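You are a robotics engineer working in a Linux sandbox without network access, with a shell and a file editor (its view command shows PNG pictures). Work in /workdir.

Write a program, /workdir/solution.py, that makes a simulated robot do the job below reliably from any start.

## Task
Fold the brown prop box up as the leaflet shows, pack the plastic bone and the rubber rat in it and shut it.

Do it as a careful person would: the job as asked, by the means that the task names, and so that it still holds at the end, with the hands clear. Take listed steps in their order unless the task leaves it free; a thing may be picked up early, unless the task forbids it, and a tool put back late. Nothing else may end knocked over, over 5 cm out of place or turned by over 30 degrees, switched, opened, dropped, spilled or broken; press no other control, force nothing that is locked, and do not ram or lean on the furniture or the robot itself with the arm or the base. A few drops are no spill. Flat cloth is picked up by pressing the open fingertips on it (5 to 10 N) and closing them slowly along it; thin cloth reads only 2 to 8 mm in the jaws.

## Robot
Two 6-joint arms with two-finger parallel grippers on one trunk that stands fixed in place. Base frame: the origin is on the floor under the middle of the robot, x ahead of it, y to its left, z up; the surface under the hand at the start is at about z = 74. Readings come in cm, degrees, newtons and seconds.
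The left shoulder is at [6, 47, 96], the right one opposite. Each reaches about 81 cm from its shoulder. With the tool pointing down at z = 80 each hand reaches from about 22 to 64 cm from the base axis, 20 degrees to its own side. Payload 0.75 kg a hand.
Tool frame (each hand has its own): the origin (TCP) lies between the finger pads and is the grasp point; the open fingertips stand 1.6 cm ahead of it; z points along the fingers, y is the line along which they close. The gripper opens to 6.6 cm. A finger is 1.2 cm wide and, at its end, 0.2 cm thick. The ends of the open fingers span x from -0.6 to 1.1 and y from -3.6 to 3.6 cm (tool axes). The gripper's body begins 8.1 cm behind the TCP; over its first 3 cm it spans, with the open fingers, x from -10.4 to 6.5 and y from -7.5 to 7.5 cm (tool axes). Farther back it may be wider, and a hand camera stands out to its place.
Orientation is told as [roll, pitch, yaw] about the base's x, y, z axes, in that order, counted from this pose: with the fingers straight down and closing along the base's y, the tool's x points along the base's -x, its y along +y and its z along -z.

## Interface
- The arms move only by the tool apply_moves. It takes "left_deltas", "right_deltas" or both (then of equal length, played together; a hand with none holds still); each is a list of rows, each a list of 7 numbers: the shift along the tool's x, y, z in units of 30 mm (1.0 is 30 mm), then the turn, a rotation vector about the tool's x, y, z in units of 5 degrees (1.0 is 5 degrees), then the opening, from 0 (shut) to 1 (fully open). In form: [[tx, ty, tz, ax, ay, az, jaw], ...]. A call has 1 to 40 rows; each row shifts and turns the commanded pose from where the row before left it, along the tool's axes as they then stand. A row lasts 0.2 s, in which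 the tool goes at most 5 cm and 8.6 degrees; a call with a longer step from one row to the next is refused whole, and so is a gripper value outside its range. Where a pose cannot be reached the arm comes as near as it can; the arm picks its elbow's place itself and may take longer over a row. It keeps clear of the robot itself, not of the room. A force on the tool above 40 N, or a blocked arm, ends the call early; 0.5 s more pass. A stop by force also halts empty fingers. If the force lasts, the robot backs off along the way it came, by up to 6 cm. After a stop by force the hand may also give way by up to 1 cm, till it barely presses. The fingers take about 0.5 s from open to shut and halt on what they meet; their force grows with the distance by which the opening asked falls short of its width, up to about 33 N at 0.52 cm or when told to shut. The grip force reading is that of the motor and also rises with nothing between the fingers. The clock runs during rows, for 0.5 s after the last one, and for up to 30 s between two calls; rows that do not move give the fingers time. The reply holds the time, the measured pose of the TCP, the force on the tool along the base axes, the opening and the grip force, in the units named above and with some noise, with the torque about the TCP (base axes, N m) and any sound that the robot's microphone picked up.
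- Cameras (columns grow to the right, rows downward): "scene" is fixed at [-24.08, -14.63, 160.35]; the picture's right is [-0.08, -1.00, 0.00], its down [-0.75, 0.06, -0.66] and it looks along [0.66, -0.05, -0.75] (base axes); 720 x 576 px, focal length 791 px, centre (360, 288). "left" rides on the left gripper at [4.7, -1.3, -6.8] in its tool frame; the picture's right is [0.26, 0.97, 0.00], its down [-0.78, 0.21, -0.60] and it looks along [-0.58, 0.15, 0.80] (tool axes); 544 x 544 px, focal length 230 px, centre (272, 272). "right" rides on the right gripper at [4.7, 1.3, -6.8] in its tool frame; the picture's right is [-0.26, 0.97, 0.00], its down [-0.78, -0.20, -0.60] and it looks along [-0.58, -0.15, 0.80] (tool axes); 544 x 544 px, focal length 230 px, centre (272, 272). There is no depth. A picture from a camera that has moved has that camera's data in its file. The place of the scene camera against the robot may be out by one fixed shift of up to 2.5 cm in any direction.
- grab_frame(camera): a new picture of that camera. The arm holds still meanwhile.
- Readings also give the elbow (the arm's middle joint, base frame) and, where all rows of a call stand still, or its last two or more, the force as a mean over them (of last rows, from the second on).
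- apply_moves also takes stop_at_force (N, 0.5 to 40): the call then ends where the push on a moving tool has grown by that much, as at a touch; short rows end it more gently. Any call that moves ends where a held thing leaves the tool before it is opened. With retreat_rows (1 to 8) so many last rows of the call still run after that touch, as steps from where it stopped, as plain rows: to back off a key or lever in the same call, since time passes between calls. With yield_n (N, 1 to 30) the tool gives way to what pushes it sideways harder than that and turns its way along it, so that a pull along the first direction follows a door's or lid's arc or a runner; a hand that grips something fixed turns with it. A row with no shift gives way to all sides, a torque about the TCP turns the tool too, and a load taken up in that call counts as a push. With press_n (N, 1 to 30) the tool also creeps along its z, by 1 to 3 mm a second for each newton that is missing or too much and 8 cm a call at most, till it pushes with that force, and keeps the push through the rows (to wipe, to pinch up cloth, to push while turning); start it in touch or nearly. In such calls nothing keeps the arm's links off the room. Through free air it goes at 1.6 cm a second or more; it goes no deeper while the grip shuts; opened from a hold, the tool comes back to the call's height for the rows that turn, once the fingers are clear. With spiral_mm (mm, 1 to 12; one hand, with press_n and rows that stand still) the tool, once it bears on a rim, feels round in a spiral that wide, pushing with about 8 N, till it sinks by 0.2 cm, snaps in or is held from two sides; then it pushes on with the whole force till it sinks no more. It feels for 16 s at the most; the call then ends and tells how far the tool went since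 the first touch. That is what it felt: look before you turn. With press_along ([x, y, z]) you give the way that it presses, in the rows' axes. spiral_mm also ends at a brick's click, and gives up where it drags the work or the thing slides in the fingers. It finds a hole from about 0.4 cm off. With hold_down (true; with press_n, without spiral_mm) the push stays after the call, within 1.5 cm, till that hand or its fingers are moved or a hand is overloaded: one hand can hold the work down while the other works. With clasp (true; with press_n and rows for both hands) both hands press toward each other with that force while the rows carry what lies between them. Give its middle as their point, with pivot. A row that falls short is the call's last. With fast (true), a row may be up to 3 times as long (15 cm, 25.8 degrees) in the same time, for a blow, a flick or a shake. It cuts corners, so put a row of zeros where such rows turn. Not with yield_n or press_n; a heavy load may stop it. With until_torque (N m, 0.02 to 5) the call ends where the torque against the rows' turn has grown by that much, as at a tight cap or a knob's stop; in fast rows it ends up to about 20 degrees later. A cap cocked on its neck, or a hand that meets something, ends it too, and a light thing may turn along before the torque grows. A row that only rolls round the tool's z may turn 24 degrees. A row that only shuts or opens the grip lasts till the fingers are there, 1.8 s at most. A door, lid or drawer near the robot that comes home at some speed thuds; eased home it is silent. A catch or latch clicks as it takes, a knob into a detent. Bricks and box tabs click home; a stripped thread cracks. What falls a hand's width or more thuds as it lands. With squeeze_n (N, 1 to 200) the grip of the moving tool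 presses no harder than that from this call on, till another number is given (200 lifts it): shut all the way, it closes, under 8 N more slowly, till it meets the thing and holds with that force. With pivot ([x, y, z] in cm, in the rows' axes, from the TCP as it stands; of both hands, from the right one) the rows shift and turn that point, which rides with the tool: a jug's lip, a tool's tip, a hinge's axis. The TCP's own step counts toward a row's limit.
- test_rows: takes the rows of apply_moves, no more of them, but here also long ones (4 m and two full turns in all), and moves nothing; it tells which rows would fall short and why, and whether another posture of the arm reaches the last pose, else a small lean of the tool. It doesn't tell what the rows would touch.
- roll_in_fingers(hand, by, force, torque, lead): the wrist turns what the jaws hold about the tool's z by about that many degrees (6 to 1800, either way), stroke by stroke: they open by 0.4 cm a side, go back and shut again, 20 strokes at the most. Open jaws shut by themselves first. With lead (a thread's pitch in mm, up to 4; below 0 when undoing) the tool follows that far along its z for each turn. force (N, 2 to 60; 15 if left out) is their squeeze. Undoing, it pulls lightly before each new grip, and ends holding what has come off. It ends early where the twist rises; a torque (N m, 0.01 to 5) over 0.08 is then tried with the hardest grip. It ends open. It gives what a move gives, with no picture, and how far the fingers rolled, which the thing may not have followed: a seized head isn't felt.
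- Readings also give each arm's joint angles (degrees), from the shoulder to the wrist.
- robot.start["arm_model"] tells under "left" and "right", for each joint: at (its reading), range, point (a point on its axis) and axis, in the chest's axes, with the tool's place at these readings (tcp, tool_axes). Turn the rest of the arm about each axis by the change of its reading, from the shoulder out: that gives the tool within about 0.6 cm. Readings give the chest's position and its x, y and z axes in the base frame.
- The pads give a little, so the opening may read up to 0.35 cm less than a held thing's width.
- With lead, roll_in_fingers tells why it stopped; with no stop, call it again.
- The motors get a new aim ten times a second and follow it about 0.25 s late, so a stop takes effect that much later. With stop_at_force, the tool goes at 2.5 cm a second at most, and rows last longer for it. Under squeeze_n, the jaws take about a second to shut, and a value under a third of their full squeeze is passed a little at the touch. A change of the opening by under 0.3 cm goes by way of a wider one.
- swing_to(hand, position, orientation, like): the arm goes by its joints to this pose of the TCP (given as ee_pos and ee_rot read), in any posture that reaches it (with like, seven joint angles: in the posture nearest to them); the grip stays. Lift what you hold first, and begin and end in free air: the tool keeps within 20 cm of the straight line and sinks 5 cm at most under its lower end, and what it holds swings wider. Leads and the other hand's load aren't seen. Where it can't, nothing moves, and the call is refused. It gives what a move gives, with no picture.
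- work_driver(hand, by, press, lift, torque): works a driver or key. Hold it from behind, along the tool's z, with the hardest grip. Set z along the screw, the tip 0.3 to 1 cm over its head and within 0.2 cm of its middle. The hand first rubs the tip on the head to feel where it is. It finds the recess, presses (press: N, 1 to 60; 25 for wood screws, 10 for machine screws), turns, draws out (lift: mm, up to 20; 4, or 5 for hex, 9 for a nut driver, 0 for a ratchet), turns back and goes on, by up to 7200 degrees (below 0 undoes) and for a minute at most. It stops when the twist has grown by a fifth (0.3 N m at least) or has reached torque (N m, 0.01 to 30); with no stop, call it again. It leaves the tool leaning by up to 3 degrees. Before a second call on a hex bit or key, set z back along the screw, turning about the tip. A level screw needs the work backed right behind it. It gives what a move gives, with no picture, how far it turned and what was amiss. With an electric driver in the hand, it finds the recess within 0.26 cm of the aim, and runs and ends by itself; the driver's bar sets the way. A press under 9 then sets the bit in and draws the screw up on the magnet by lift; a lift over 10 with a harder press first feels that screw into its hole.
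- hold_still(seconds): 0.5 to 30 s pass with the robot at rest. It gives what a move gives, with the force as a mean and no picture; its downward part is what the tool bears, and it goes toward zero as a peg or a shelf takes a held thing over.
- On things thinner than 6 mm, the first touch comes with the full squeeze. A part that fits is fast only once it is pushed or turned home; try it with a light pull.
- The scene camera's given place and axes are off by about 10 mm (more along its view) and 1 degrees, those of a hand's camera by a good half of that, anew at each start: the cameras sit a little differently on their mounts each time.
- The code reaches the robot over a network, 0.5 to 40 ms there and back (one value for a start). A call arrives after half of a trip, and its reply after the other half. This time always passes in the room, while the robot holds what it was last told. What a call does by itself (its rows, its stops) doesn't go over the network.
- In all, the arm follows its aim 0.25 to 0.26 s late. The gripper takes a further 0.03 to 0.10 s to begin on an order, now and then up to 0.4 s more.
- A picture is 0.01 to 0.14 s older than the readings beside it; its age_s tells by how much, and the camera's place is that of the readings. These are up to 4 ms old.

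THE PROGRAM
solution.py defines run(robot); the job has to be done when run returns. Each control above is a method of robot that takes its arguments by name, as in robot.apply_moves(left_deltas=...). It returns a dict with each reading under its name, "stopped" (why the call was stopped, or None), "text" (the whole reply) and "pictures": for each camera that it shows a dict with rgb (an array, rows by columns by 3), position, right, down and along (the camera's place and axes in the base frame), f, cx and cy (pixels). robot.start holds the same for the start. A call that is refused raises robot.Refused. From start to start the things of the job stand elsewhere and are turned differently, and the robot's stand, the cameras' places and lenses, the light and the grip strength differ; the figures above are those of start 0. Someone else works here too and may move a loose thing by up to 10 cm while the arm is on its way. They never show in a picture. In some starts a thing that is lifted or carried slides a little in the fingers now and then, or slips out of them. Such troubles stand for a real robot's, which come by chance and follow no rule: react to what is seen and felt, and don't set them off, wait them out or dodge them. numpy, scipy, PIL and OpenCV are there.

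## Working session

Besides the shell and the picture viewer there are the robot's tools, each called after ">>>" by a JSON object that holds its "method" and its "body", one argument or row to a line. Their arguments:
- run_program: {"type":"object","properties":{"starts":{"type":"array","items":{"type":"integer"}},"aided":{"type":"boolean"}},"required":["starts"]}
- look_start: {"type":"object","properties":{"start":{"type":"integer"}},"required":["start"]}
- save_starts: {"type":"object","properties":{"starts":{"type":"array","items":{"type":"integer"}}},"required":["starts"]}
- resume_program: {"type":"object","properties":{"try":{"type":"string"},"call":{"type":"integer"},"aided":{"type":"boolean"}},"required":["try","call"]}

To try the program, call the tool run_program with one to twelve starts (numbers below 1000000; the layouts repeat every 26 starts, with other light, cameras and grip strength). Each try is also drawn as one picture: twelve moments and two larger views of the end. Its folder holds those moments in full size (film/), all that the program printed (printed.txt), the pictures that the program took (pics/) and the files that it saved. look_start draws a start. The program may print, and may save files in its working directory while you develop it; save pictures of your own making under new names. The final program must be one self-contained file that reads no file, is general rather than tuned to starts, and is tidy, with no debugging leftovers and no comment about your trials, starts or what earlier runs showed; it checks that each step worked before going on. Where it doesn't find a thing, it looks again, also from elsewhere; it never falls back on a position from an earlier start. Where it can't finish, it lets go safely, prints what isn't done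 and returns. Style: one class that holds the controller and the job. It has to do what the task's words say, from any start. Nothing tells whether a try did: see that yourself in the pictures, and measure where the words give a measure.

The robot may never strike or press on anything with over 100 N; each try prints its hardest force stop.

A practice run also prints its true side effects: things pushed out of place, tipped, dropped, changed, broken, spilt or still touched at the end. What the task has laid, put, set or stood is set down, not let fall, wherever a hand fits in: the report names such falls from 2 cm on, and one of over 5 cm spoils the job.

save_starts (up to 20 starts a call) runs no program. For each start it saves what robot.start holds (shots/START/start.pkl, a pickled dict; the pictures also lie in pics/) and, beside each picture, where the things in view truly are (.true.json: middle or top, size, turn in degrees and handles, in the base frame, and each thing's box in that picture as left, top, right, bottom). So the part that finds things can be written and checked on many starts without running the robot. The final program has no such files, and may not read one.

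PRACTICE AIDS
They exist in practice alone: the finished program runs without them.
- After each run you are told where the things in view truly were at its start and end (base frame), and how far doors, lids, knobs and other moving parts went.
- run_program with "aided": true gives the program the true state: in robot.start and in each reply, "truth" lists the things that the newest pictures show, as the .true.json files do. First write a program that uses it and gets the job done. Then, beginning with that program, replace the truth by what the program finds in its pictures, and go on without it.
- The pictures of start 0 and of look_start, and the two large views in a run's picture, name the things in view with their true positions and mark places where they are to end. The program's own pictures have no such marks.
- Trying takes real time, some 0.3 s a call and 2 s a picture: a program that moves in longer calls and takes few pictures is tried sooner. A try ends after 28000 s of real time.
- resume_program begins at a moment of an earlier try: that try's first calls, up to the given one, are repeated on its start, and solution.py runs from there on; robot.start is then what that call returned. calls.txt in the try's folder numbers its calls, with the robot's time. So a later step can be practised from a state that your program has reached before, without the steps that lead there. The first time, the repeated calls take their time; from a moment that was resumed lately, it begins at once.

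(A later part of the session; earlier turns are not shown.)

```bash
cd /workdir; for f in ops10 ops12 ops13 ops16 ops17 ops18 e16 e17 e28 e29 e30 e31 e32 e33; do echo "#### $f"; cat dev/$f.py; done
```

```text
#### ops10
def chord(b,name):
    if name!='roll': return b.ang(name)
    c=cs_(b.ang('inner wall')); return b.ang('wall top')+np.degrees(np.arctan2(4.58*c[1],.68+4.58*c[0]))
def wi(b,look=True):
    if look: b.pic('right')
    return f"{b.ang('wall top'):.0f}/{b.ang('inner wall'):.0f}"+(f"/f{b.ang('front wall'):.0f}" if b.ang('front wall')>3 else '')
def stroke2(f,name,sq=10,F=18,top=42,hold=4,bite=1.2,dh=0,clear=.65,deep=-2.6):
    b,h=f.b,f.h; b.sync(); al=chord(b,name); ui=max(deep,f.L*cs_(al)[0]+clear+.2*(al<8)-6.59)
    w0=f.width(ui,0,al); p0=-np.degrees(.22/w0)*(al<12); w0=f.width(ui,p0,al); W=min(6.59,w0+1)
    seat(f,ui,al,W,F,p0)
    M(b,h,[f.way(ui,.2,p0,w0,w0,F,n=3),f.way(ui,.2,p0,w0,w0-bite,F,n=1),f.way(ui,.2,p0,w0,w0-bite,F,n=5)],squeeze_n=sq,step=9); w1=b.wd(h); g1=b.last[h+'_grip_force']
    h0=f.L*cs_(al)[1]; ws=[]
    for phi in np.r_[p0+2,p0+4,np.linspace(p0+7,top,11)]:
        hh=np.interp(phi,[0,top],[h0,max(min(h0,1.2),h0-dh)])
        a=phi+np.degrees(np.arcsin(min(.95,(hh-ui*cs_(phi)[1])/f.L))); w=f.width(ui,phi,a); ws.append(f.way(ui,.2,phi,w,max(0,w-bite),F*np.interp(phi,[10,top],[1,.8]),n=1))
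    M(b,h,ws); out=f'[{al:.0f} ui{ui:.1f} w{w1-w0:.1f}g{g1:.0f},{b.wd(h)-w:.1f} {wi(b)} c{chord(b,name):.0f}/{a:.0f} d{b.shift()@f.u:.1f}{st(b,h)}'
    if hold: rest(b,hold)
    r=.55*(a-25); W=min(6.59,gap(f,ui,0,r)+1.2)
    ws=[f.way(ui,.2,top,w,F=F*.8,n=1),f.way(ui,.2,top,W,F=F*.8,n=4),f.way(ui,.2,top/2,W,F=F/2)]
    M(b,h,ws+[f.way(ui,.2,top/2,W,F=F/2,n=2),f.way(ui,1.2,top/2,W,n=3),f.way(ui,6,0,W)],learn=0)
    b.say(f'#{b.calls}',name,out,'] ->',wi(b))
def curl2(b,s1,s2,bite,dh,go=50):
    f=best_flap(b,'right',(0,13.56),(0,1),(1,0),5.22,(0,),(12,17)); over(f,-1)
    for k in range(7):
        a=chord(b,'roll')
        if a>=go: break
        if a<17: stroke2(f,'roll',sq=s1,F=21)
        else: stroke2(f,'roll',sq=s2,F=16,bite=bite,dh=dh)
    else: return
    fold(f,'roll',max(-3.6,f.L*cs_(a)[0]-5.9),[(90,1,14),(105,20,14),(120,34,14),(140,36,14)],F=14,hold=6,marks=3); b.say(wi(b))
def curl3(b):
    f=best_flap(b,'right',(0,13.56),(0,1),(1,0),5.22,(0,),(12,17)); over(f,-1)
    for k in range(9):
        a=chord(b,'roll')
        if a>=42: break
        if a<17: stroke2(f,'roll',sq=6.5,F=21)
        else: stroke2(f,'roll',sq=4.5,F=16)
    else: raise RuntimeError('no curl')
    fold(f,'roll',max(-3.6,f.L*cs_(a)[0]-5.9),[(90,1,14),(105,20,14),(120,34,14),(140,36,14),(155,32,14)],F=14,hold=8,marks=3); b.say(wi(b))
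def roll(b,FH=25,ph=46,X0=0):
    b.sync(); h='left'
    def mk(fl,lam):
        def way(y,z,phi,w=6.59,cmd=None,F=(0,0),n=None):
            c=A(0,-cs_(phi)[0],cs_(phi)[1]); up=A(0,cs_(phi)[1],cs_(phi)[0]); up=up*cs_(lam)[0]-A(cs_(lam)[1],0,0)
            return Way(A(X0,y,z)+c*w/2,aim(-up,c*fl),F=(0,*F),jaw=np.clip((w if cmd is None else cmd)/6.59,0,1),pt=A(.25,0,1.65),n=n)
        return way
    KEY=lambda w:[w(13,4,0,0),w(18,6,ph),w(15,.3,ph),w(12,2.5,ph),w(8.8,3.5,ph),w(8.8,3.6,15,4),w(8.8,2,10,2)]
    sc,w=max([(min(8,score(b,h,KEY(w)))-lam*.1,w) for lam in(0,6) for w in[mk(-1,lam)]],key=lambda x:x[0])
    W=holder(b,'right',(0,-4,0),KEY(w),tilts=(15,22,28),zc=7.5); hold(b,'right',W,FH); b.sync()
    def show(): b.pic(h); b.say('   ',st(b,h),*[b.ang(n) for n in('front wall','wall top','inner wall','left side','right side')])
    def go(ws,tag,**k):
        for i in range(3):
            r=M(b,h,ws(),tag=tag,**{'learn':0,**k})
            if not r['stopped']: return
            M(b,'right',[W(.2,(0,0,-3),2),W(.2,(0,0,-FH),4)])
    def on(f,n=2):
        H=A(8.67,.15)+.15*cs_(f-90); p=H+5.05*cs_(f)-1.4*cs_(90-ph) if f<90-ph else H+np.interp(f,[90-ph,90],[3.7,3.3])*cs_(f)
        return w(p[0]+b.shift()[1],max(p[1],.3),ph,F=3*cs_(f+90),n=n)
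    def pin(f,phi,ww,dz=0,k=0,n=2):
        p=A(8.67,.15)+4.9*cs_(f)+(2.6+dz)*cs_(90-phi)+ww/2*cs_(-phi); return w(p[0]+b.shift()[1],p[1],phi,ww,F=k*cs_(f+90),n=n)
    p0=90-b.ang('roll')
    b.swing(left=pin(0,p0,3.5,8),tag=f'roll {sc:.0f}'); b.pic(h); b.sync()
    M(b,h,[pin(0,p0,3.5,4),pin(0,p0,3.5),pin(0,p0,0,n=5),pin(0,p0,0,n=3)],squeeze_n=25,tag='pinch')
    go(lambda:[pin(f,np.interp(f,[0,30],[p0,-8]),0,k=min(6,f/3)) for f in(10,20,30)],'lift'); rest(b,3); show()
    M(b,h,[pin(25,-5,0),pin(25,-5,3.5,n=4),pin(25,0,3.5,5),w(17,7,ph),w(16.5,1,ph)],tag='back',learn=0); f0=b.ang('front wall'); show()
    for fs in((f0,f0+8,f0+16),(48,56),(64,72),(80,88)): go(lambda:[on(f) for f in fs],f'f{fs[-1]}')
    rest(b,3); show(); b.store(); tuck(b,W,FH)
def tuck(b,W=None,FH=25,X=0):
    h='left'; d=b.shift()
    def w(y,z,phi,w=6.59,cmd=None,F=(0,0),n=None):
        c=A(0,-cs_(phi)[0],cs_(phi)[1]); up=A(0,cs_(phi)[1],cs_(phi)[0])
        return Way(A(X,y,z)+c*w/2,aim(-up,-c),F=(0,*F),jaw=np.clip((w if cmd is None else cmd)/6.59,0,1),pt=A(.25,0,1.65),n=n)
    def vee(t,a,phi,Fz,dy=0,sq=0,Fy=3):
        wt=min(t,90); T=panel_frames({'front wall':90,'wall top':wt,'inner wall':t-wt})['inner wall']; q=(T[0]@[0,14.24+a,-.15]+T[1])[1:]
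        ww=(8.82-q[0])/cs_(phi)[0]; return w(8.85+d[1]+dy,q[1]-ww*cs_(phi)[1],phi,ww,ww-sq,F=(-Fy,-Fz),n=3)
    def show(): b.pic(h); b.say('   ',st(b,h),*[b.ang(n) for n in('front wall','wall top','inner wall','left side','right side')])
    M(b,h,w(8.85+d[1],3.3,46,5.2,F=(-3,0)),tag='close',squeeze_n=40,learn=0)
    for a in((72,2.7,44,0),(90,2.7,40,6),(105,2.9,32,7),(120,3.1,24,7),(135,3.3,18,6),(150,3.5,14,5),(162,3.6,13,4)): M(b,h,vee(*a),tag=f'vee{a[0]}',learn=0); show()
    b.store()
    if W: unhold(b,'right',W)
    else: p,R=b.planned('right'); M(b,'right',[Way(p,R,n=4),Way(p+UP*1.5,R,n=3),Way(p+UP*11,R)])
    b.swing(right=ik('right',PARK['right'],rot([0,0,0])),tag='free')
    M(b,h,[vee(162,3.6,p,2,dy,Fy=0) for p,dy in((12,1),(6,2),(0,3))],tag='level',learn=0); show()
    for t,s in((172,0),(180,0),(180,.3),(180,1)): M(b,h,vee(t,3.6,0,3,3,s,0),tag=f'vee{t}',learn=0); show()
    b.sync(); b.store(); y=8.85; M(b,h,[w(y,1.4,0,1,0,n=3),w(y+1.5,1.4,0,4,n=4),w(y+1.5,1.4,0,4,n=3)],tag='open'); show()
    if b.ang('wall top')>70 and b.ang('inner wall')>75: M(b,h,w(y+1.5,9,0,4)); b.pic('left')
    b.say(b.angles(True))
#### ops12
def lway(X,lam=0):
    def way(y,z,phi,w=6.59,cmd=None,F=(0,0),n=None):
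        c=A(0,-cs_(phi)[0],cs_(phi)[1]); up=A(0,cs_(phi)[1],cs_(phi)[0]); up=up*cs_(lam)[0]-A(cs_(lam)[1],0,0)
        return Way(A(X,y,z)+c*w/2,aim(-up,-c),F=(0,*F),jaw=np.clip((w if cmd is None else cmd)/6.59,0,1),pt=A(.25,0,1.65),n=n)
    return way
def holder2(b,h,p,others,dirs,zc=6):
    p=A(*p); c=[]
    for tilt,az in dirs:
        for yaw in range(0,360,15):
            R=aim(lean(az,tilt),A(*cs_(yaw),0))
            W=lambda z,F=(0,0,0),n=None,d=(0,0,0),R=R:Way(p+UP*z+d,R,F=F,jaw=0,pt=A(.25-.6*np.clip(R[2,0]*8,-1,1),0,1.68),n=n)
            c.append((min(3,apart(W(0),others),(sph(W(0))[:-1,2]-SPH[:-1,3]).min()-zc+1,(55-stretch(b,h,[W(0)]))/2),W))
    return max([(min(m,score(b,h,[W(9),W(0)])/4),W) for m,W in sorted(c,key=lambda x:-x[0])[:30]],key=lambda x:x[0])
def bend_top(b,FH=25,end=122,Y=11):
    b.sync(); h='left'; a0=chord(b,'roll')
    def on(w,a,n=2):
        ph=np.interp(a,[30,90],[46,56]); p=A(13.56,.15)+np.interp(a,[20,60,120],[3.6,4,3.6])*cs_(a)+.45*cs_(a-90)
        return w(p[0]+b.shift()[1],max(.4,p[1]),ph,2.5*0,F=3*cs_(a+90),n=n)
    c=[]
    for X in(-5,0,4):
        w=lway(X); KEY=[w(21,3,46,0)]+[on(w,a) for a in(15,60,90,end)]
        m,W=holder2(b,'right',(0,Y,0),KEY,[(t,a) for t in(30,36) for a in(75,90,105)]); c.append((min(m,score(b,h,KEY)/4),X,W))
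    b.say([(round(x[0],1),x[1]) for x in c]); m,X,W=max(c,key=lambda x:x[0]); w=lway(X); b.say(W(0).R[:,0],W(0).R[:,2])
    def show(): b.pic(h); b.say('   ',st(b,h),*[b.ang(n) for n in('front wall','wall top','inner wall')])
    hold(b,'right',W,FH); b.swing(left=w(22,9,46,0),tag='over'); b.pic(h); b.sync()
    M(b,h,[w(21,2,46,0),w(20,.5,46,0)])
    for As in((a0-8,a0,a0+15,a0+30),(70,85,100),(110,end)): M(b,h,[on(w,a) for a in As],learn=0,tag=f'a{As[-1]:.0f}'); show()
    rest(b,5); M(b,h,[on(w,100),on(w,70),w(19,5,50,0),w(19,10,46,0)],learn=0); unhold(b,'right',W); show()
def roll(b,FH=25,ph=46):
    b.sync(); h='left'; w=lway(0); t0=chord(b,'roll')
    KEY=[w(13,4,0,0),w(18,6,ph),w(15,.3,ph),w(12,2.5,ph),w(8.8,3.5,ph),w(8.8,3.6,15,4),w(8.8,2,10,2)]
    W=holder(b,'right',(0,-4,0),KEY,tilts=(15,22,28),zc=7.5); hold(b,'right',W,FH); b.sync()
    def show(): b.pic(h); b.say('   ',st(b,h),*[b.ang(n) for n in('front wall','wall top','inner wall','left side','right side')])
    def go(ws,tag,**k):
        for i in range(3):
            r=M(b,h,ws(),tag=tag,**{'learn':0,**k})
            if not r['stopped']: return
            M(b,'right',[W(.2,(0,0,-3),2),W(.2,(0,0,-FH),4)])
    def on(f,n=2):
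        H=A(8.67,.15)+.15*cs_(f-90); phi=np.interp(f,[50,80],[ph,57]); p=H+5.4*cs_(f)-1.4*cs_(90-ph) if f<90-ph else H+np.interp(f,[90-ph,90],[4,4])*cs_(f)
        return w(p[0]+b.shift()[1],max(p[1],.3),phi,F=3*cs_(f+90),n=n)
    def pin(f,ww,dz=0,k=0,n=2):
        phi=max(-5,85-t0-f); p=A(8.67,.15)+5.1*cs_(f)+(2.8+dz)*cs_(90-phi)+ww/2*cs_(-phi); return w(p[0]+b.shift()[1],p[1],phi,ww,F=k*cs_(f+90),n=n)
    b.swing(left=pin(0,3.2,8),tag='roll'); b.pic(h); b.sync()
    M(b,h,[pin(0,3.2,4),pin(0,3.2),pin(0,0,n=5),pin(0,0,n=3)],squeeze_n=25,tag='pinch')
    go(lambda:[pin(f,0,k=min(6,f/3)) for f in(10,20,30,38)],'lift'); rest(b,3); show()
    M(b,h,[pin(22,0),pin(22,3.2,n=4),pin(22,3.2,4),w(21,7,ph),w(18,1,ph)],tag='back',learn=0); f0=b.ang('front wall'); show()
    for fs in((f0,f0+8,f0+16),(48,56),(64,72),(80,88,94)): go(lambda:[on(f) for f in fs],f'f{fs[-1]}')
    rest(b,3); show(); b.store(); tuck(b,W,FH)
def tuck(b,W=None,FH=25,X=0):
    h='left'; d=b.shift(); w=lway(X); t0=b.ang('roll')
    def vee(t,dy=0,sq=0,Fy=4,phi=None):
        T=(45,70,90,105,120,135,150,162,180); a=np.interp(t,T,(2.9,2.8,2.8,3,3.2,3.4,3.6,3.8,3.9)); Fz=np.interp(t,T,(0,4,6,7,7,6,5,4,3))
        if phi is None: phi=np.interp(t,T,(57,50,42,35,28,21,15,13,0))
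        wt=np.interp(t,[45,100,165],[15,40,90]); T=panel_frames({'front wall':90,'wall top':wt,'inner wall':t-wt})['inner wall']; q=(T[0]@[0,14.24+a,-.15]+T[1])[1:]
        ww=(8.82-q[0])/cs_(phi)[0]; return w(8.7+d[1]+dy,q[1]-ww*cs_(phi)[1],phi,ww,ww-sq,F=(-Fy,-Fz),n=3)
    def show(): b.pic(h); b.say('   ',st(b,h),*[b.ang(n) for n in('front wall','wall top','inner wall','left side','right side')])
    for t in(45,70,90,105,120,135,150,162): M(b,h,vee(t),tag=f'vee{t}',learn=0,squeeze_n=40); show()
    b.store()
    if W: unhold(b,'right',W)
    else: p,R=b.planned('right'); M(b,'right',[Way(p,R,n=4),Way(p+UP*1.5,R,n=3),Way(p+UP*11,R)])
    b.swing(right=ik('right',PARK['right'],rot([0,0,0])),tag='free')
    M(b,h,[vee(162,dy,Fy=0,phi=p) for p,dy in((12,1),(6,2),(0,3))],tag='level',learn=0); show()
    for t,s in((172,0),(180,0),(180,.3),(180,1)): M(b,h,vee(t,3,s,0,0),tag=f'vee{t}',learn=0); show()
    b.sync(); b.store(); y=8.85; M(b,h,[w(y,1.3,0,1,0,n=3),w(y+1.5,1.3,0,4,n=4),w(y+1.5,1.3,0,4,n=3)],tag='open'); show()
    if b.ang('wall top')>70 and b.ang('inner wall')>75: M(b,h,w(y+1.5,9,0,4)); b.pic('left')
    b.say(b.angles(True))
#### ops13
def nudge(b,goal=9,top=28):
    f=best_flap(b,'right',(0,13.56),(0,1),(1,0),5.22,(0,),(12,17)); over(f,-1)
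    for k,sq in enumerate((7,7,8,9,10,11)):
        if chord(b,'roll')>=goal: return
        stroke2(f,'roll',sq=sq,F=21,top=top,hold=2)
    raise RuntimeError('no nudge')
def bend_top(b,FH=25,end=104,Y=10.8):
    b.sync(); h='left'; a0=chord(b,'roll'); JW=2.5
    def on(w,a,n=2):
        ph=np.interp(a,[30,90],[46,56]); H=A(13.56,.15)+.15*cs_(a-90)
        p=H+5.2*cs_(a)-1.3*cs_(90-ph) if a<90-ph else H+np.interp(a,[90-ph,90],[3.9,3.9])*cs_(a)
        if p[1]<.2: p=p+(.2-p[1])/cs_(90-ph)[1]*cs_(90-ph)
        return Wl(w,p,ph,3*cs_(a+90)*min(1,a/15)+[0,-2*(a<12)],n)
    def Wl(w,p,ph,F=(0,0),n=None):
        q=A(*p)+JW*A(-cs_(ph)[0],cs_(ph)[1])*0
        return w(q[0]+b.shift()[1],q[1],ph,JW,F=F,n=n)
    c=[]
    for X in(-3,0,3):
        w=lway(X); KEY=[w(21,3,46,JW)]+[on(w,a) for a in(15,60,90,end)]
        m,W=holder2(b,'right',(0,Y,0),KEY,[(t,a) for t in(30,36) for a in(75,90,105)]); c.append((min(m,score(b,h,KEY)/4),X,W))
    b.say([(round(x[0],1),x[1]) for x in c]); m,X,W=max(c,key=lambda x:x[0]); w=lway(X); b.say(W(0).R[:,0],W(0).R[:,2])
    def show(): b.pic(h); b.say('   ',st(b,h),*[b.ang(n) for n in('front wall','wall top','inner wall')])
    hold(b,'right',W,FH); b.swing(left=w(22,9,46,JW),tag='over'); b.pic(h); b.sync()
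    M(b,h,[w(21,2,46,JW),w(20,.2,46,JW,F=(0,-2),n=4)])
    for As in((0,a0,a0+10,a0+20),(45,58,70),(82,94,end)): M(b,h,[on(w,a) for a in As],learn=0,tag=f'a{As[-1]:.0f}'); show()
    rest(b,5); M(b,h,[on(w,80),on(w,60),w(20,3,50,JW),w(20,10,46,JW)],learn=0); unhold(b,'right',W); show()
#### ops16
ROLL=np.array([
 # fw  wt  iw   a   roll lam  Fy  Fz
 (42,  52,  1, 2.6, 48, 0, 0, 0),
 (52,  62,  3, 2.6, 50, 0, -1, -1),
 (62,  70,  5, 2.6, 52, 0, -2, -1.5),
 (74,  72,  5, 2.6, 54, 0, -4, -1),
 (81,  77,  5, 2.7, 48, 0, -4, -2.5),
 (83,  88,  7, 2.8, 38, 0, -3, -4),
 (85,  93, 14, 3.1, 28, 0, -3, -5),
 (89,  96, 30, 3.3, 19, 0, -3, -6),
 (90,  97, 46, 4.0, 12, 0, -3, -5)])
ERR=[0,0]
def roll_way(b,u,X=0,off=0,n=None,Fz=None,sq=0):
    f,wt,iw,a,phi,lam,fy,fz=[np.interp(u,np.arange(len(ROLL)),ROLL[:,k]) for k in range(8)]
    P=panel_frames({'front wall':f,'wall top':wt,'inner wall':iw})['inner wall']; th=f+wt+iw
    q=(P[0]@[0,14.24+a,-.15]+P[1])[1:]+(off+np.interp(th,[100,150,200],[.2,.15,0]))*cs_(th-90)+[0,.6*cs_(lam)[1]]
    H=A(8.67,.15)+.15*cs_(f-90); w=4.3
    if u>=3: C=H+4.9*cs_(f)-q; w=max(np.linalg.solve(np.array([cs_(f),-cs_(-phi)]).T,q-H)[1],C@cs_(-phi)-.07*C@cs_(90-phi),.9)
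    p=q+w*cs_(-phi)
    return lway(X,lam)(p[0]+b.shift()[1]+ERR[0],p[1]+ERR[1],phi,w,max(0,w-sq),F=(fy,fz if Fz is None else Fz),n=n)
def roll(b,FH=25,ph=50):
    b.sync(); h='left'; w=lambda u,**k:roll_way(b,u,**k); o=lway(0); t0=chord(b,'roll')
    def on(f,n=2,off=0):
        p=A(8.67,.15)+(.3+off)*cs_(f-90)+4.0*cs_(f); return o(p[0]+b.shift()[1],max(p[1],.4),ph,0,F=3*cs_(f+90)*(off==0),n=n)
    def pin(f,ww,dz=0,k=0,n=2):
        phi=max(-5,85-t0-f); p=A(8.67,.15)+5.1*cs_(f)+(2.8+dz)*cs_(90-phi)+ww/2*cs_(-phi); return o(p[0]+b.shift()[1],p[1],phi,ww,F=k*cs_(f+90),n=n)
    KEY=[pin(0,3.2),pin(35,0),on(20),on(88)]+[w(u) for u in range(9)]+[o(8.8,.2,5,3.3)]
    W=holder(b,'right',(0,-5,0),KEY,tilts=(15,22,28),zc=7.5); hold(b,'right',W,FH); b.sync()
    def show(): b.pic(h); b.say('   ',st(b,h),*[b.ang(n) for n in('front wall','wall top','inner wall','left side','right side','left front ear','right front ear')])
    b.swing(left=pin(0,3.2,8),tag='roll'); b.pic(h); b.sync()
    M(b,h,[pin(0,3.2,4)]); M(b,h,[pin(0,3.2),pin(0,0,n=5),pin(0,0,n=3)],squeeze_n=25,tag='pinch',learn=0)
    M(b,h,[pin(f,0,k=min(6,f/3)) for f in(10,20,30,36)],tag='lift'); rest(b,3); show()
    M(b,h,[pin(22,0),pin(22,3.2,n=4),pin(22,3.2,4),o(16.8,7,30,0)],tag='back'); M(b,h,[o(16,3.5,ph-8,0),o(15,1.2,ph,0)],tag='down'); f0=b.ang('front wall')
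    for fs in((f0-5,f0+5,f0+15),(48,60),(72,80,86)): M(b,h,[on(f) for f in fs],tag=f'f{fs[-1]}')
    rest(b,3); show(); M(b,h,[on(65),on(45,off=.5),w(0,off=1.5)],tag='off'); show(); b.store()
    roll2(b,W,1)
def roll2(b,W,u0):
    h='left'; w=lambda u,**k:roll_way(b,u,**k); o_=lway(0); o=lambda y,z,*a,**k:o_(y+b.shift()[1]+ERR[0],z+ERR[1],*a,**k)
    def show(): b.pic(h); b.say('   ',st(b,h),*[b.ang(n) for n in('front wall','wall top','inner wall','left side','right side','left front ear','right front ear')])
    for u in range(u0,9):
        r=M(b,h,[w(x,n=1) for x in np.linspace(u-1,u,6)[(u>1):]],tag=f'u{u}',learn=0,squeeze_n=40); show()
        if u in(5,8): b.store()
    M(b,h,[o(8.85,.1,6,3.3,F=(-2,-5),n=5),o(8.85,0,6,3.3,F=(-2,-7),n=3)],tag='down',learn=0); show()
    for ww,cmd,fz in((2.4,2.4,-4),(1.7,1.6,-3),(1.1,.8,0),(1,0,0),(1,0,-5)): M(b,h,o(8.85,.1,5,ww,cmd,F=(0,fz),n=5),tag=f'w{cmd}',learn=0); show()
    b.store(); M(b,h,[o(9,.6,5,1.3,0,n=2),o(9.6,.8,5,2.6,n=4),o(9.6,.8,5,2.6,n=3)],tag='open',learn=0); show()
    if b.ang('wall top')>70 and b.ang('inner wall')>80: M(b,h,[o(10,3,8,3),o(11,9,12,3.5)]); b.store(); show()
    b.say(b.angles(True))
#### ops17
def up(b,h,dz=10):
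    p,R=b.planned(h); M(b,h,[Way(p,R,n=4),Way(p+UP*dz,R)])
def pway(X,fl=-1,lam=0):
    def way(p,phi,w=0,cmd=None,F=(0,0),n=None):
        c=A(0,-cs_(phi)[0],cs_(phi)[1]); up=A(0,cs_(phi)[1],cs_(phi)[0]); up=up*cs_(lam)[0]-A(cs_(lam)[1],0,0)
        return Way(A(X,*p),aim(-up,c*fl),F=(0,*F),jaw=np.clip((w if cmd is None else cmd)/6.59,0,1),pt=A(.25,0,1.65),n=n)
    return way
def lidpt(bw,ld,d,off=0,fl=None,a=0):
    p=A(-8.65,.15)+4.9*cs_(180-bw)+d*cs_(180-bw-ld)+off*cs_(270-bw-ld)
    return p if fl is None else p+a*cs_(180-bw-ld-fl)
LID=('back wall','lid','lid flap','left lid wing','right lid wing')
def lshow(b,h='right'): b.pic('scene'); b.pic(h); b.say('   ',st(b,'left'),st(b,'right'),*[b.ang(n) for n in LID+('left side','right side','left back ear','wall top')],b.angles().split(' B')[1])
def front_hold(b,F=15,roll=40):
    b.sync(); w=pway(0); b.swing(left=w((10,11),roll),tag='over'); M(b,'left',w((7.9,6.5),roll)); M(b,'left',[w((7.6,5.3),roll,F=(0,-3),n=3),w((7.6,5.3),roll,F=(0,-F),n=4)],tag='hold')
def raise_lid(b):
    b.sync(); h='right'; f0=b.ang('lid flap')
    def pin(T,ww,out=0,n=2,k=0,w=None):
        fl=f0-T*.2; return (w or W)(lidpt(.8*T,.2*T,16.2,0,fl,2+out),T+fl-90,ww,F=k*cs_(90-T),n=n)
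    W=max([pway(0,fl,l) for fl in(1,-1) for l in(0,10)],key=lambda w:score(b,h,[pin(T,0,w=w) for T in(0,20,40,65)]+[pin(38,0,6,w=w)]+[w(lidpt(30,8,14,3),-65)]))
    b.swing(right=pin(0,3.5,7),tag='over'); M(b,h,pin(0,3.5,3)); M(b,h,[pin(0,3.5),pin(0,0,n=5),pin(0,0,n=2)],squeeze_n=15,tag='pinch',learn=0)
    for Ts in((10,20,35),(50,65)): M(b,h,[pin(T,0,k=1) for T in Ts],tag='lift'); lshow(b)
    rest(b,3); M(b,h,[pin(50,0),pin(35,0),pin(35,3.5,n=4),pin(35,3.5,5)],tag='off'); lshow(b)
PATH=np.array([(30,6,14,-65),(50,12,13.5,-65),(70,18,13,-62),(88,28,12,-55),(90,45,11,-45),(90,60,10.5,-35),(90,70,10.5,-28),(90,78,11,-22),(90,84,11.5,-18),(90,90,12,-15)])
def lid_way(b,fl,u,off=.4,F=2,n=None):
    bw,ld,d,phi=[np.interp(u,np.arange(len(PATH)),PATH[:,k]) for k in range(4)]
    return pway(0,fl)(lidpt(bw,ld,d,off),phi,F=F*cs_(90-bw-ld),n=n)
def push_lid(b,us,first=True):
    h='right'; fl=max((1,-1),key=lambda f:score(b,h,[lid_way(b,f,u) for u in range(10)]))
    if first:
        b.sync(); w=pway(0,fl); p=lid_way(b,fl,us[0],4).p[1:]; b.swing(right=w((-34,27),-40),tag='behind'); M(b,h,[w((-34,p[1]+2),-65),lid_way(b,fl,us[0],4,0)],tag='under')
    for u0,u in zip(us,us[1:]): M(b,h,[lid_way(b,fl,x,n=2) for x in np.linspace(u0,u,4)],tag=f'u{u}',learn=0); lshow(b)
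    return fl
#### ops18
def base_hold(b,F=20,Y=2.2):
    b.sync(); m,W=holder2(b,'left',(-1,Y,0),[Way((0,-30,20),R0)],[(t,a) for t in(25,31) for a in(-70,-55,-40)],zc=7.5); b.say('holder',m); hold(b,'left',W,F); return W
def top_way(X,z,F=(0,0),n=None,tilt=48,dy=0,w=1.1):
    return pway(X)(A(8.82+dy,z)-w/2*cs_(tilt),tilt,w,F=F,n=n)
def top_hold(b,F=20,X=-5):
    b.sync(); b.swing(left=top_way(X,11,dy=4),tag='over'); b.pic('left'); b.sync(); M(b,'left',top_way(X,5.6,dy=1.2)); M(b,'left',top_way(X,5.55,dy=-.25,n=4),tag='touch'); b.sync()
    M(b,'left',[top_way(X,5.2,(0,-3),3),top_way(X,5.2,(0,-F),5)],tag='hold')
def raise_lid(b):
    b.sync(); h='right'; f0=b.ang('lid flap')
    def pin(T,ww,out=0,n=2,k=0,w=None):
        fl=f0-T*.15; return (w or W)(lidpt(.9*T,.1*T,16.29,0,fl,2+out),T+fl-90,ww,F=k*cs_(90-T),n=n)
    W=max([pway(0,fl,l) for fl in(1,-1) for l in(0,10)],key=lambda w:score(b,h,[pin(T,0,w=w) for T in(0,20,40,65,80)]+[pin(42,0,6,w=w)]))
    b.swing(right=pin(0,3.5,7),tag='over'); M(b,h,pin(0,3.5,3)); M(b,h,[pin(0,3.5),pin(0,0,n=5),pin(0,0,n=2)],squeeze_n=15,tag='pinch',learn=0)
    for Ts in((8,16),(24,35),(50,65),(80,)): M(b,h,[pin(T,0,k=1) for T in Ts],tag='lift'); lshow(b)
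    rest(b,3); M(b,h,[pin(60,0),pin(40,0),pin(40,3.5,n=4),pin(40,3.5,5)],tag='off'); lshow(b)
def vway(b,W,bw,ld,d,phi,w,F=1.5,n=2,off=.2):
    p=lidpt(bw,ld,d,off)+(w/2+.1)*A(cs_(phi)[0],-cs_(phi)[1]); return W(p,phi,w,F=F*cs_(90-bw-ld),n=n)
def tway(b,W,al,y,F=(0,0),h=2.3,n=3,w=6.59):
    """front tip at y, h under the flap's crease; rear tip on the lid"""
    z=5.05+16.29*cs_(al)[1]-h; ph=min(np.arange(-50,30,.25),key=lambda f:abs((A(y,z)+(w+.1)*A(-cs_(f)[0],cs_(f)[1])-[-8.9,5.05])@cs_(90+al)-.2))
    return W(A(y,z)+w/2*A(-cs_(ph)[0],cs_(ph)[1]),ph,w,F=F,n=n)
def shut(b,X=2.5,dy=0):
    b.sync(); h='right'; f0=b.ang('lid flap'); b0,l0=b.ang('back wall'),b.ang('lid')
    def plan(W):
        v=lambda *a,**k:vway(b,W,*a,**k); t=lambda *a,**k:tway(b,W,*a,**k); d=16.4+2.2/np.tan(np.radians(f0))+.8-6.2
        return [[v(b0,l0,14,-65,0,0,off=4)],[v(b0,l0,14,-65,0,0),v(b0+15,l0+5,14,-65,0),v(70,16,13.5,-65,0)],[v(85,22,13,-60,0),v(88,35,12.5,-55,0)],[v(88,47,d,-50,0),v(88,47,d,-50,6.59,n=5),v(87,55,d,-18,6.59)],
          [t(32,5.4+dy,(-3,-1)),t(25,6.3+dy,(-5,-1))],[t(19,6.9+dy,(-6,-1)),t(15,7.1+dy,(-6,-1))],[t(12,7.3+dy,(-5,-2)),t(9,7.6+dy,(-3,-3),2)],[t(8,8.6,(0,-4),1.5),W((5.4,5.7),-8,6.59,F=(0,-6),n=4),W((5.4,5.6),-10,6.59,F=(0,-8),n=4)]]
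    c=[(min(score(b,h,sum(plan(W),[])),5*apart(top_way(-5,5.3),sum(plan(W),[]))),W) for fl in(1,-1) for l in(0,10,-10) for W in[pway(X,fl,l)]]; b.say([round(x[0],1) for x in c]); W=max(c,key=lambda x:x[0])[1]; P=plan(W)
    b.swing(right=W((-36,24),-40),tag='behind'); M(b,h,W((-33,P[0][0].p[2]+2),-65))
    for i,ws in enumerate(P):
        for w in ws: w.p=w.p+[0,b.shift()[1],0]
        M(b,h,ws,tag=f'u{i}',learn=0,squeeze_n=40); lshow(b)
        if i in(2,3): b.store()
    rest(b,5); M(b,h,[W((5.4,5.7),-10,6.59,n=3),W((5.4,6.5),-10,6.59,n=3),W((3,15),-10,6.59)],tag='up'); lshow(b)
#### e16
def run(robot):
    b=Ctl(robot); b.start_est()
    b.swing(left=ik('left',A(30,34,102),rot([0,0,0])),right=ik('right',A(28,-42,102),rot([0,0,0])))
    Rl=RZ(-75)@RY(-25)@rot([0,0,0]); b.swing(left=ik('left',A(33,5,91),Rl),jaw=1)
    for yaw,j in((10,1),(100,1),(100,0),(10,0)):
        b.swing(right=ik('right',A(38,-14,84),rot([0,0,yaw])),jaw=j); b.last=robot.hold_still(seconds=1); b.pic('left'); b.pic('scene')
    b.save()
#### e17
def run(robot):
    b=Ctl(robot); b.load('/workdir/runs/020_start15/state107.pkl'); b.say('BEGIN'); b.cap=41
    try:
        place(b,41,-24)
        for sx,sy in((1,-1),(-1,-1),(-1,1),(1,1)): ear(b,'right',sx,sy)
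    except RuntimeError as e: b.say(e)
    b.travel('right',PARK['right'],rot([0,0,0])); b.pic('scene'); b.store(); b.save()
#### e28
def run(robot):
    b=Ctl(robot); b.load('/workdir/runs/047_start15/state371.pkl'); b.say('BEGIN'); b.cap=43; h='left'; o=lway(0)
    def show(): b.pic(h); b.say('   ',st(b,h),*[b.ang(n) for n in('front wall','wall top','inner wall','left side','right side')])
    try:
        b.sync(); M(b,h,[o(9.6,.9,1,2.6,n=3)],tag='up'); show()
        for sq,fs in((10,(8,16)),(33,(15,28))):
            M(b,h,[o(8.85,.9,1,1,.8,n=5),o(8.85,.9,1,1,0,n=5)],tag='sq',squeeze_n=sq,learn=0); rest(b,3); show()
            for f in fs: M(b,h,o(8.85,.7,1,1,0,F=(0,-f),n=5),tag=f'f{f}',learn=0); show()
        M(b,h,[o(8.85,.9,1,1,0,n=3),o(9.6,1,2,2.6,n=4),o(9.6,7,6,2.6)],tag='out'); show()
    except RuntimeError as e: b.say(e)
    b.pic('scene'); b.store(); b.save()
#### e29
def up(b,h,dz=10):
    p,R=b.planned(h); M(b,h,[Way(p,R,n=4),Way(p+UP*dz,R)])
def press_top(b):
    b.sync(); h='right'; W=None; c=[]
    for fl in(1,-1):
        for t in(10,18):
            R=aim(-UP*cs_(t)[0]+A(.5,.866,0)*cs_(t)[1],A(fl,0,0)); W=lambda X,z,F=0,n=None,R=R:Way(A(X,7.95,z),R,F=(0,0,-F),jaw=0,pt=A(.25,0,1.65),n=n)
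            c.append((min(10,score(b,h,[W(0,12),W(0,5)]))+t*.1,W))
    W=max(c,key=lambda x:x[0])[1]; b.swing(right=W(0,12),tag='over'); M(b,h,W(0,6.3))
    for F in(5,15,25): M(b,h,W(0,5.3,F,4),tag=f'top{F}',learn=0); b.pic(h); b.say(st(b,h),b.ang('wall top'),b.ang('inner wall'),b.ang('front wall'))
    M(b,h,[W(0,5.3,0,3),W(0,12)])
def run(robot):
    b=Ctl(robot); b.load('/workdir/runs/049_start15/state390.pkl'); b.say('BEGIN'); b.cap=43
    try:
        up(b,'right'); up(b,'left',8); b.travel('left',PARK['left']+[0,-6,0],rot([0,0,0])); b.pic('scene'); press_top(b); b.store()
        for nm,hg,u,L in(('left lid wing',(7.7,-23.3),(1,0),3.98),('right lid wing',(-7.7,-23.3),(-1,0),3.98),('lid flap',(0,-29.7),(0,-1),3.95)):
            crease(best_flap(b,'right',hg,u,(u[1],u[0]),L,(0,),(12,18)),nm,62,[(85,8,12),(100,26,12),(125,36,12)],sq=11,F=20,n=5); b.store()
    except RuntimeError as e: b.say(e)
    b.pic('scene'); b.store(); b.save()
#### e30
def run(robot):
    b=Ctl(robot); b.load('/workdir/runs/050_start15/state475.pkl'); b.say('BEGIN'); b.cap=43
    try:
        place(b,43,-8,(0,-12)); b.pic('scene'); place(b,43,-8,(0,0))
        for nm,hg,u,L in(('right lid wing',(-7.7,-23.3),(-1,0),3.98),('left lid wing',(7.7,-23.3),(1,0),3.98)):
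            crease(best_flap(b,'right',hg,u,(u[1],u[0]),L,(0,),(12,18)),nm,70,[(85,8,12),(100,26,12),(125,36,12),(137,36,12)],sq=11,F=20,n=6); b.store()
        b.pic('scene'); place(b,41,-8,(0,0)); b.store()
        front_hold(b); raise_lid(b); b.store(); push_lid(b,[0,1,2,3,4,5]); b.store()
    except RuntimeError as e: b.say(e)
    b.pic('scene'); b.store(); b.save()
#### e31
WT=[(85,8,12),(100,26,13),(125,36,14),(150,35,15),(168,22,16)]
def run(robot):
    b=Ctl(robot); b.load('/workdir/runs/050_start15/state475.pkl'); b.say('BEGIN'); b.cap=43
    try:
        place(b,43,-13,(0,-4)); b.pic('scene'); b.store()
        for nm,hg,u,L in(('left lid wing',(7.7,-23.3),(1,0),3.98),('right lid wing',(-7.7,-23.3),(-1,0),3.98)):
            crease(best_flap(b,'right',hg,u,(u[1],u[0]),L,(0,),(12,18)),nm,90,WT,sq=11,F=20,n=7); b.store()
        b.pic('scene')
        for sx in(1,-1): ear(b,'right',sx,-1,stg=[STG[1],STG[1]],ends=(160,),hold=8); b.store()
    except RuntimeError as e: b.say(e)
    b.pic('scene'); b.store(); b.save()
#### e32
def run(robot):
    b=Ctl(robot); b.load('/workdir/runs/052_start15/state534.pkl'); b.say('BEGIN'); b.cap=43
    try:
        place(b,39.5,-11.5,(0,0)); b.travel('right',A(36,-42,98),rot([0,0,0])); b.pic('scene'); b.store()
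        base_hold(b); raise_lid(b); up(b,'left',12); b.store(); top_hold(b); b.store()
        if b.ang('back wall')>20: shut(b); up(b,'left',8); b.wait(20); lshow(b)
    except RuntimeError as e: b.say(e)
    b.pic('scene'); b.store(); b.save()
#### e33
def run(robot):
    b=Ctl(robot); b.load('/workdir/runs/053_start15/state582.pkl'); b.say('BEGIN'); b.cap=43; h='right'
    W=pway(2.5,-1,10); t=lambda *a,**k:tway(b,W,*a,**k)
    def sh(): b.pic(h); b.say('   ',st(b,'left'),st(b,'right'),*[b.ang(n) for n in LID],b.angles().split(' B')[1])
    try:
        for i,ws in enumerate([[t(32,5.4,(-1,-1)),t(25,6.3,(-1.5,-1))],[t(19,6.9,(-2,-1)),t(15,7.1,(-2,-1))],[t(12,7.3,(-2,-2)),t(9,7.6,(-1,-2),2)]]): M(b,h,ws,tag=f'u{i}',learn=0,squeeze_n=40); sh()
        b.store()
        M(b,'left',[top_way(-5,5.2,n=4),top_way(-5,5.6,dy=1.5,n=3),top_way(-5,11,dy=6)],tag='left off'); sh(); b.travel('left',PARK['left'],rot([0,0,0]))
        for ws in([t(8,8.6,(0,-3),1.2)],[W((5.6,5.8),-10,6.59,F=(0,-3),n=4)],[W((5.6,5.7),-14,6.59,F=(0,-6),n=4)],[W((5.6,5.6),-14,6.59,F=(0,-10),n=4)]): M(b,h,ws,tag='press',learn=0); sh()
        rest(b,10); b.store()
        for z in(6,6.6,7.5,9,15): M(b,h,W((5.6,z),-14,6.59,n=3),tag='up'); sh()
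        b.wait(20); sh()
    except RuntimeError as e: b.say(e)
    b.pic('scene'); b.store(); b.save()
```

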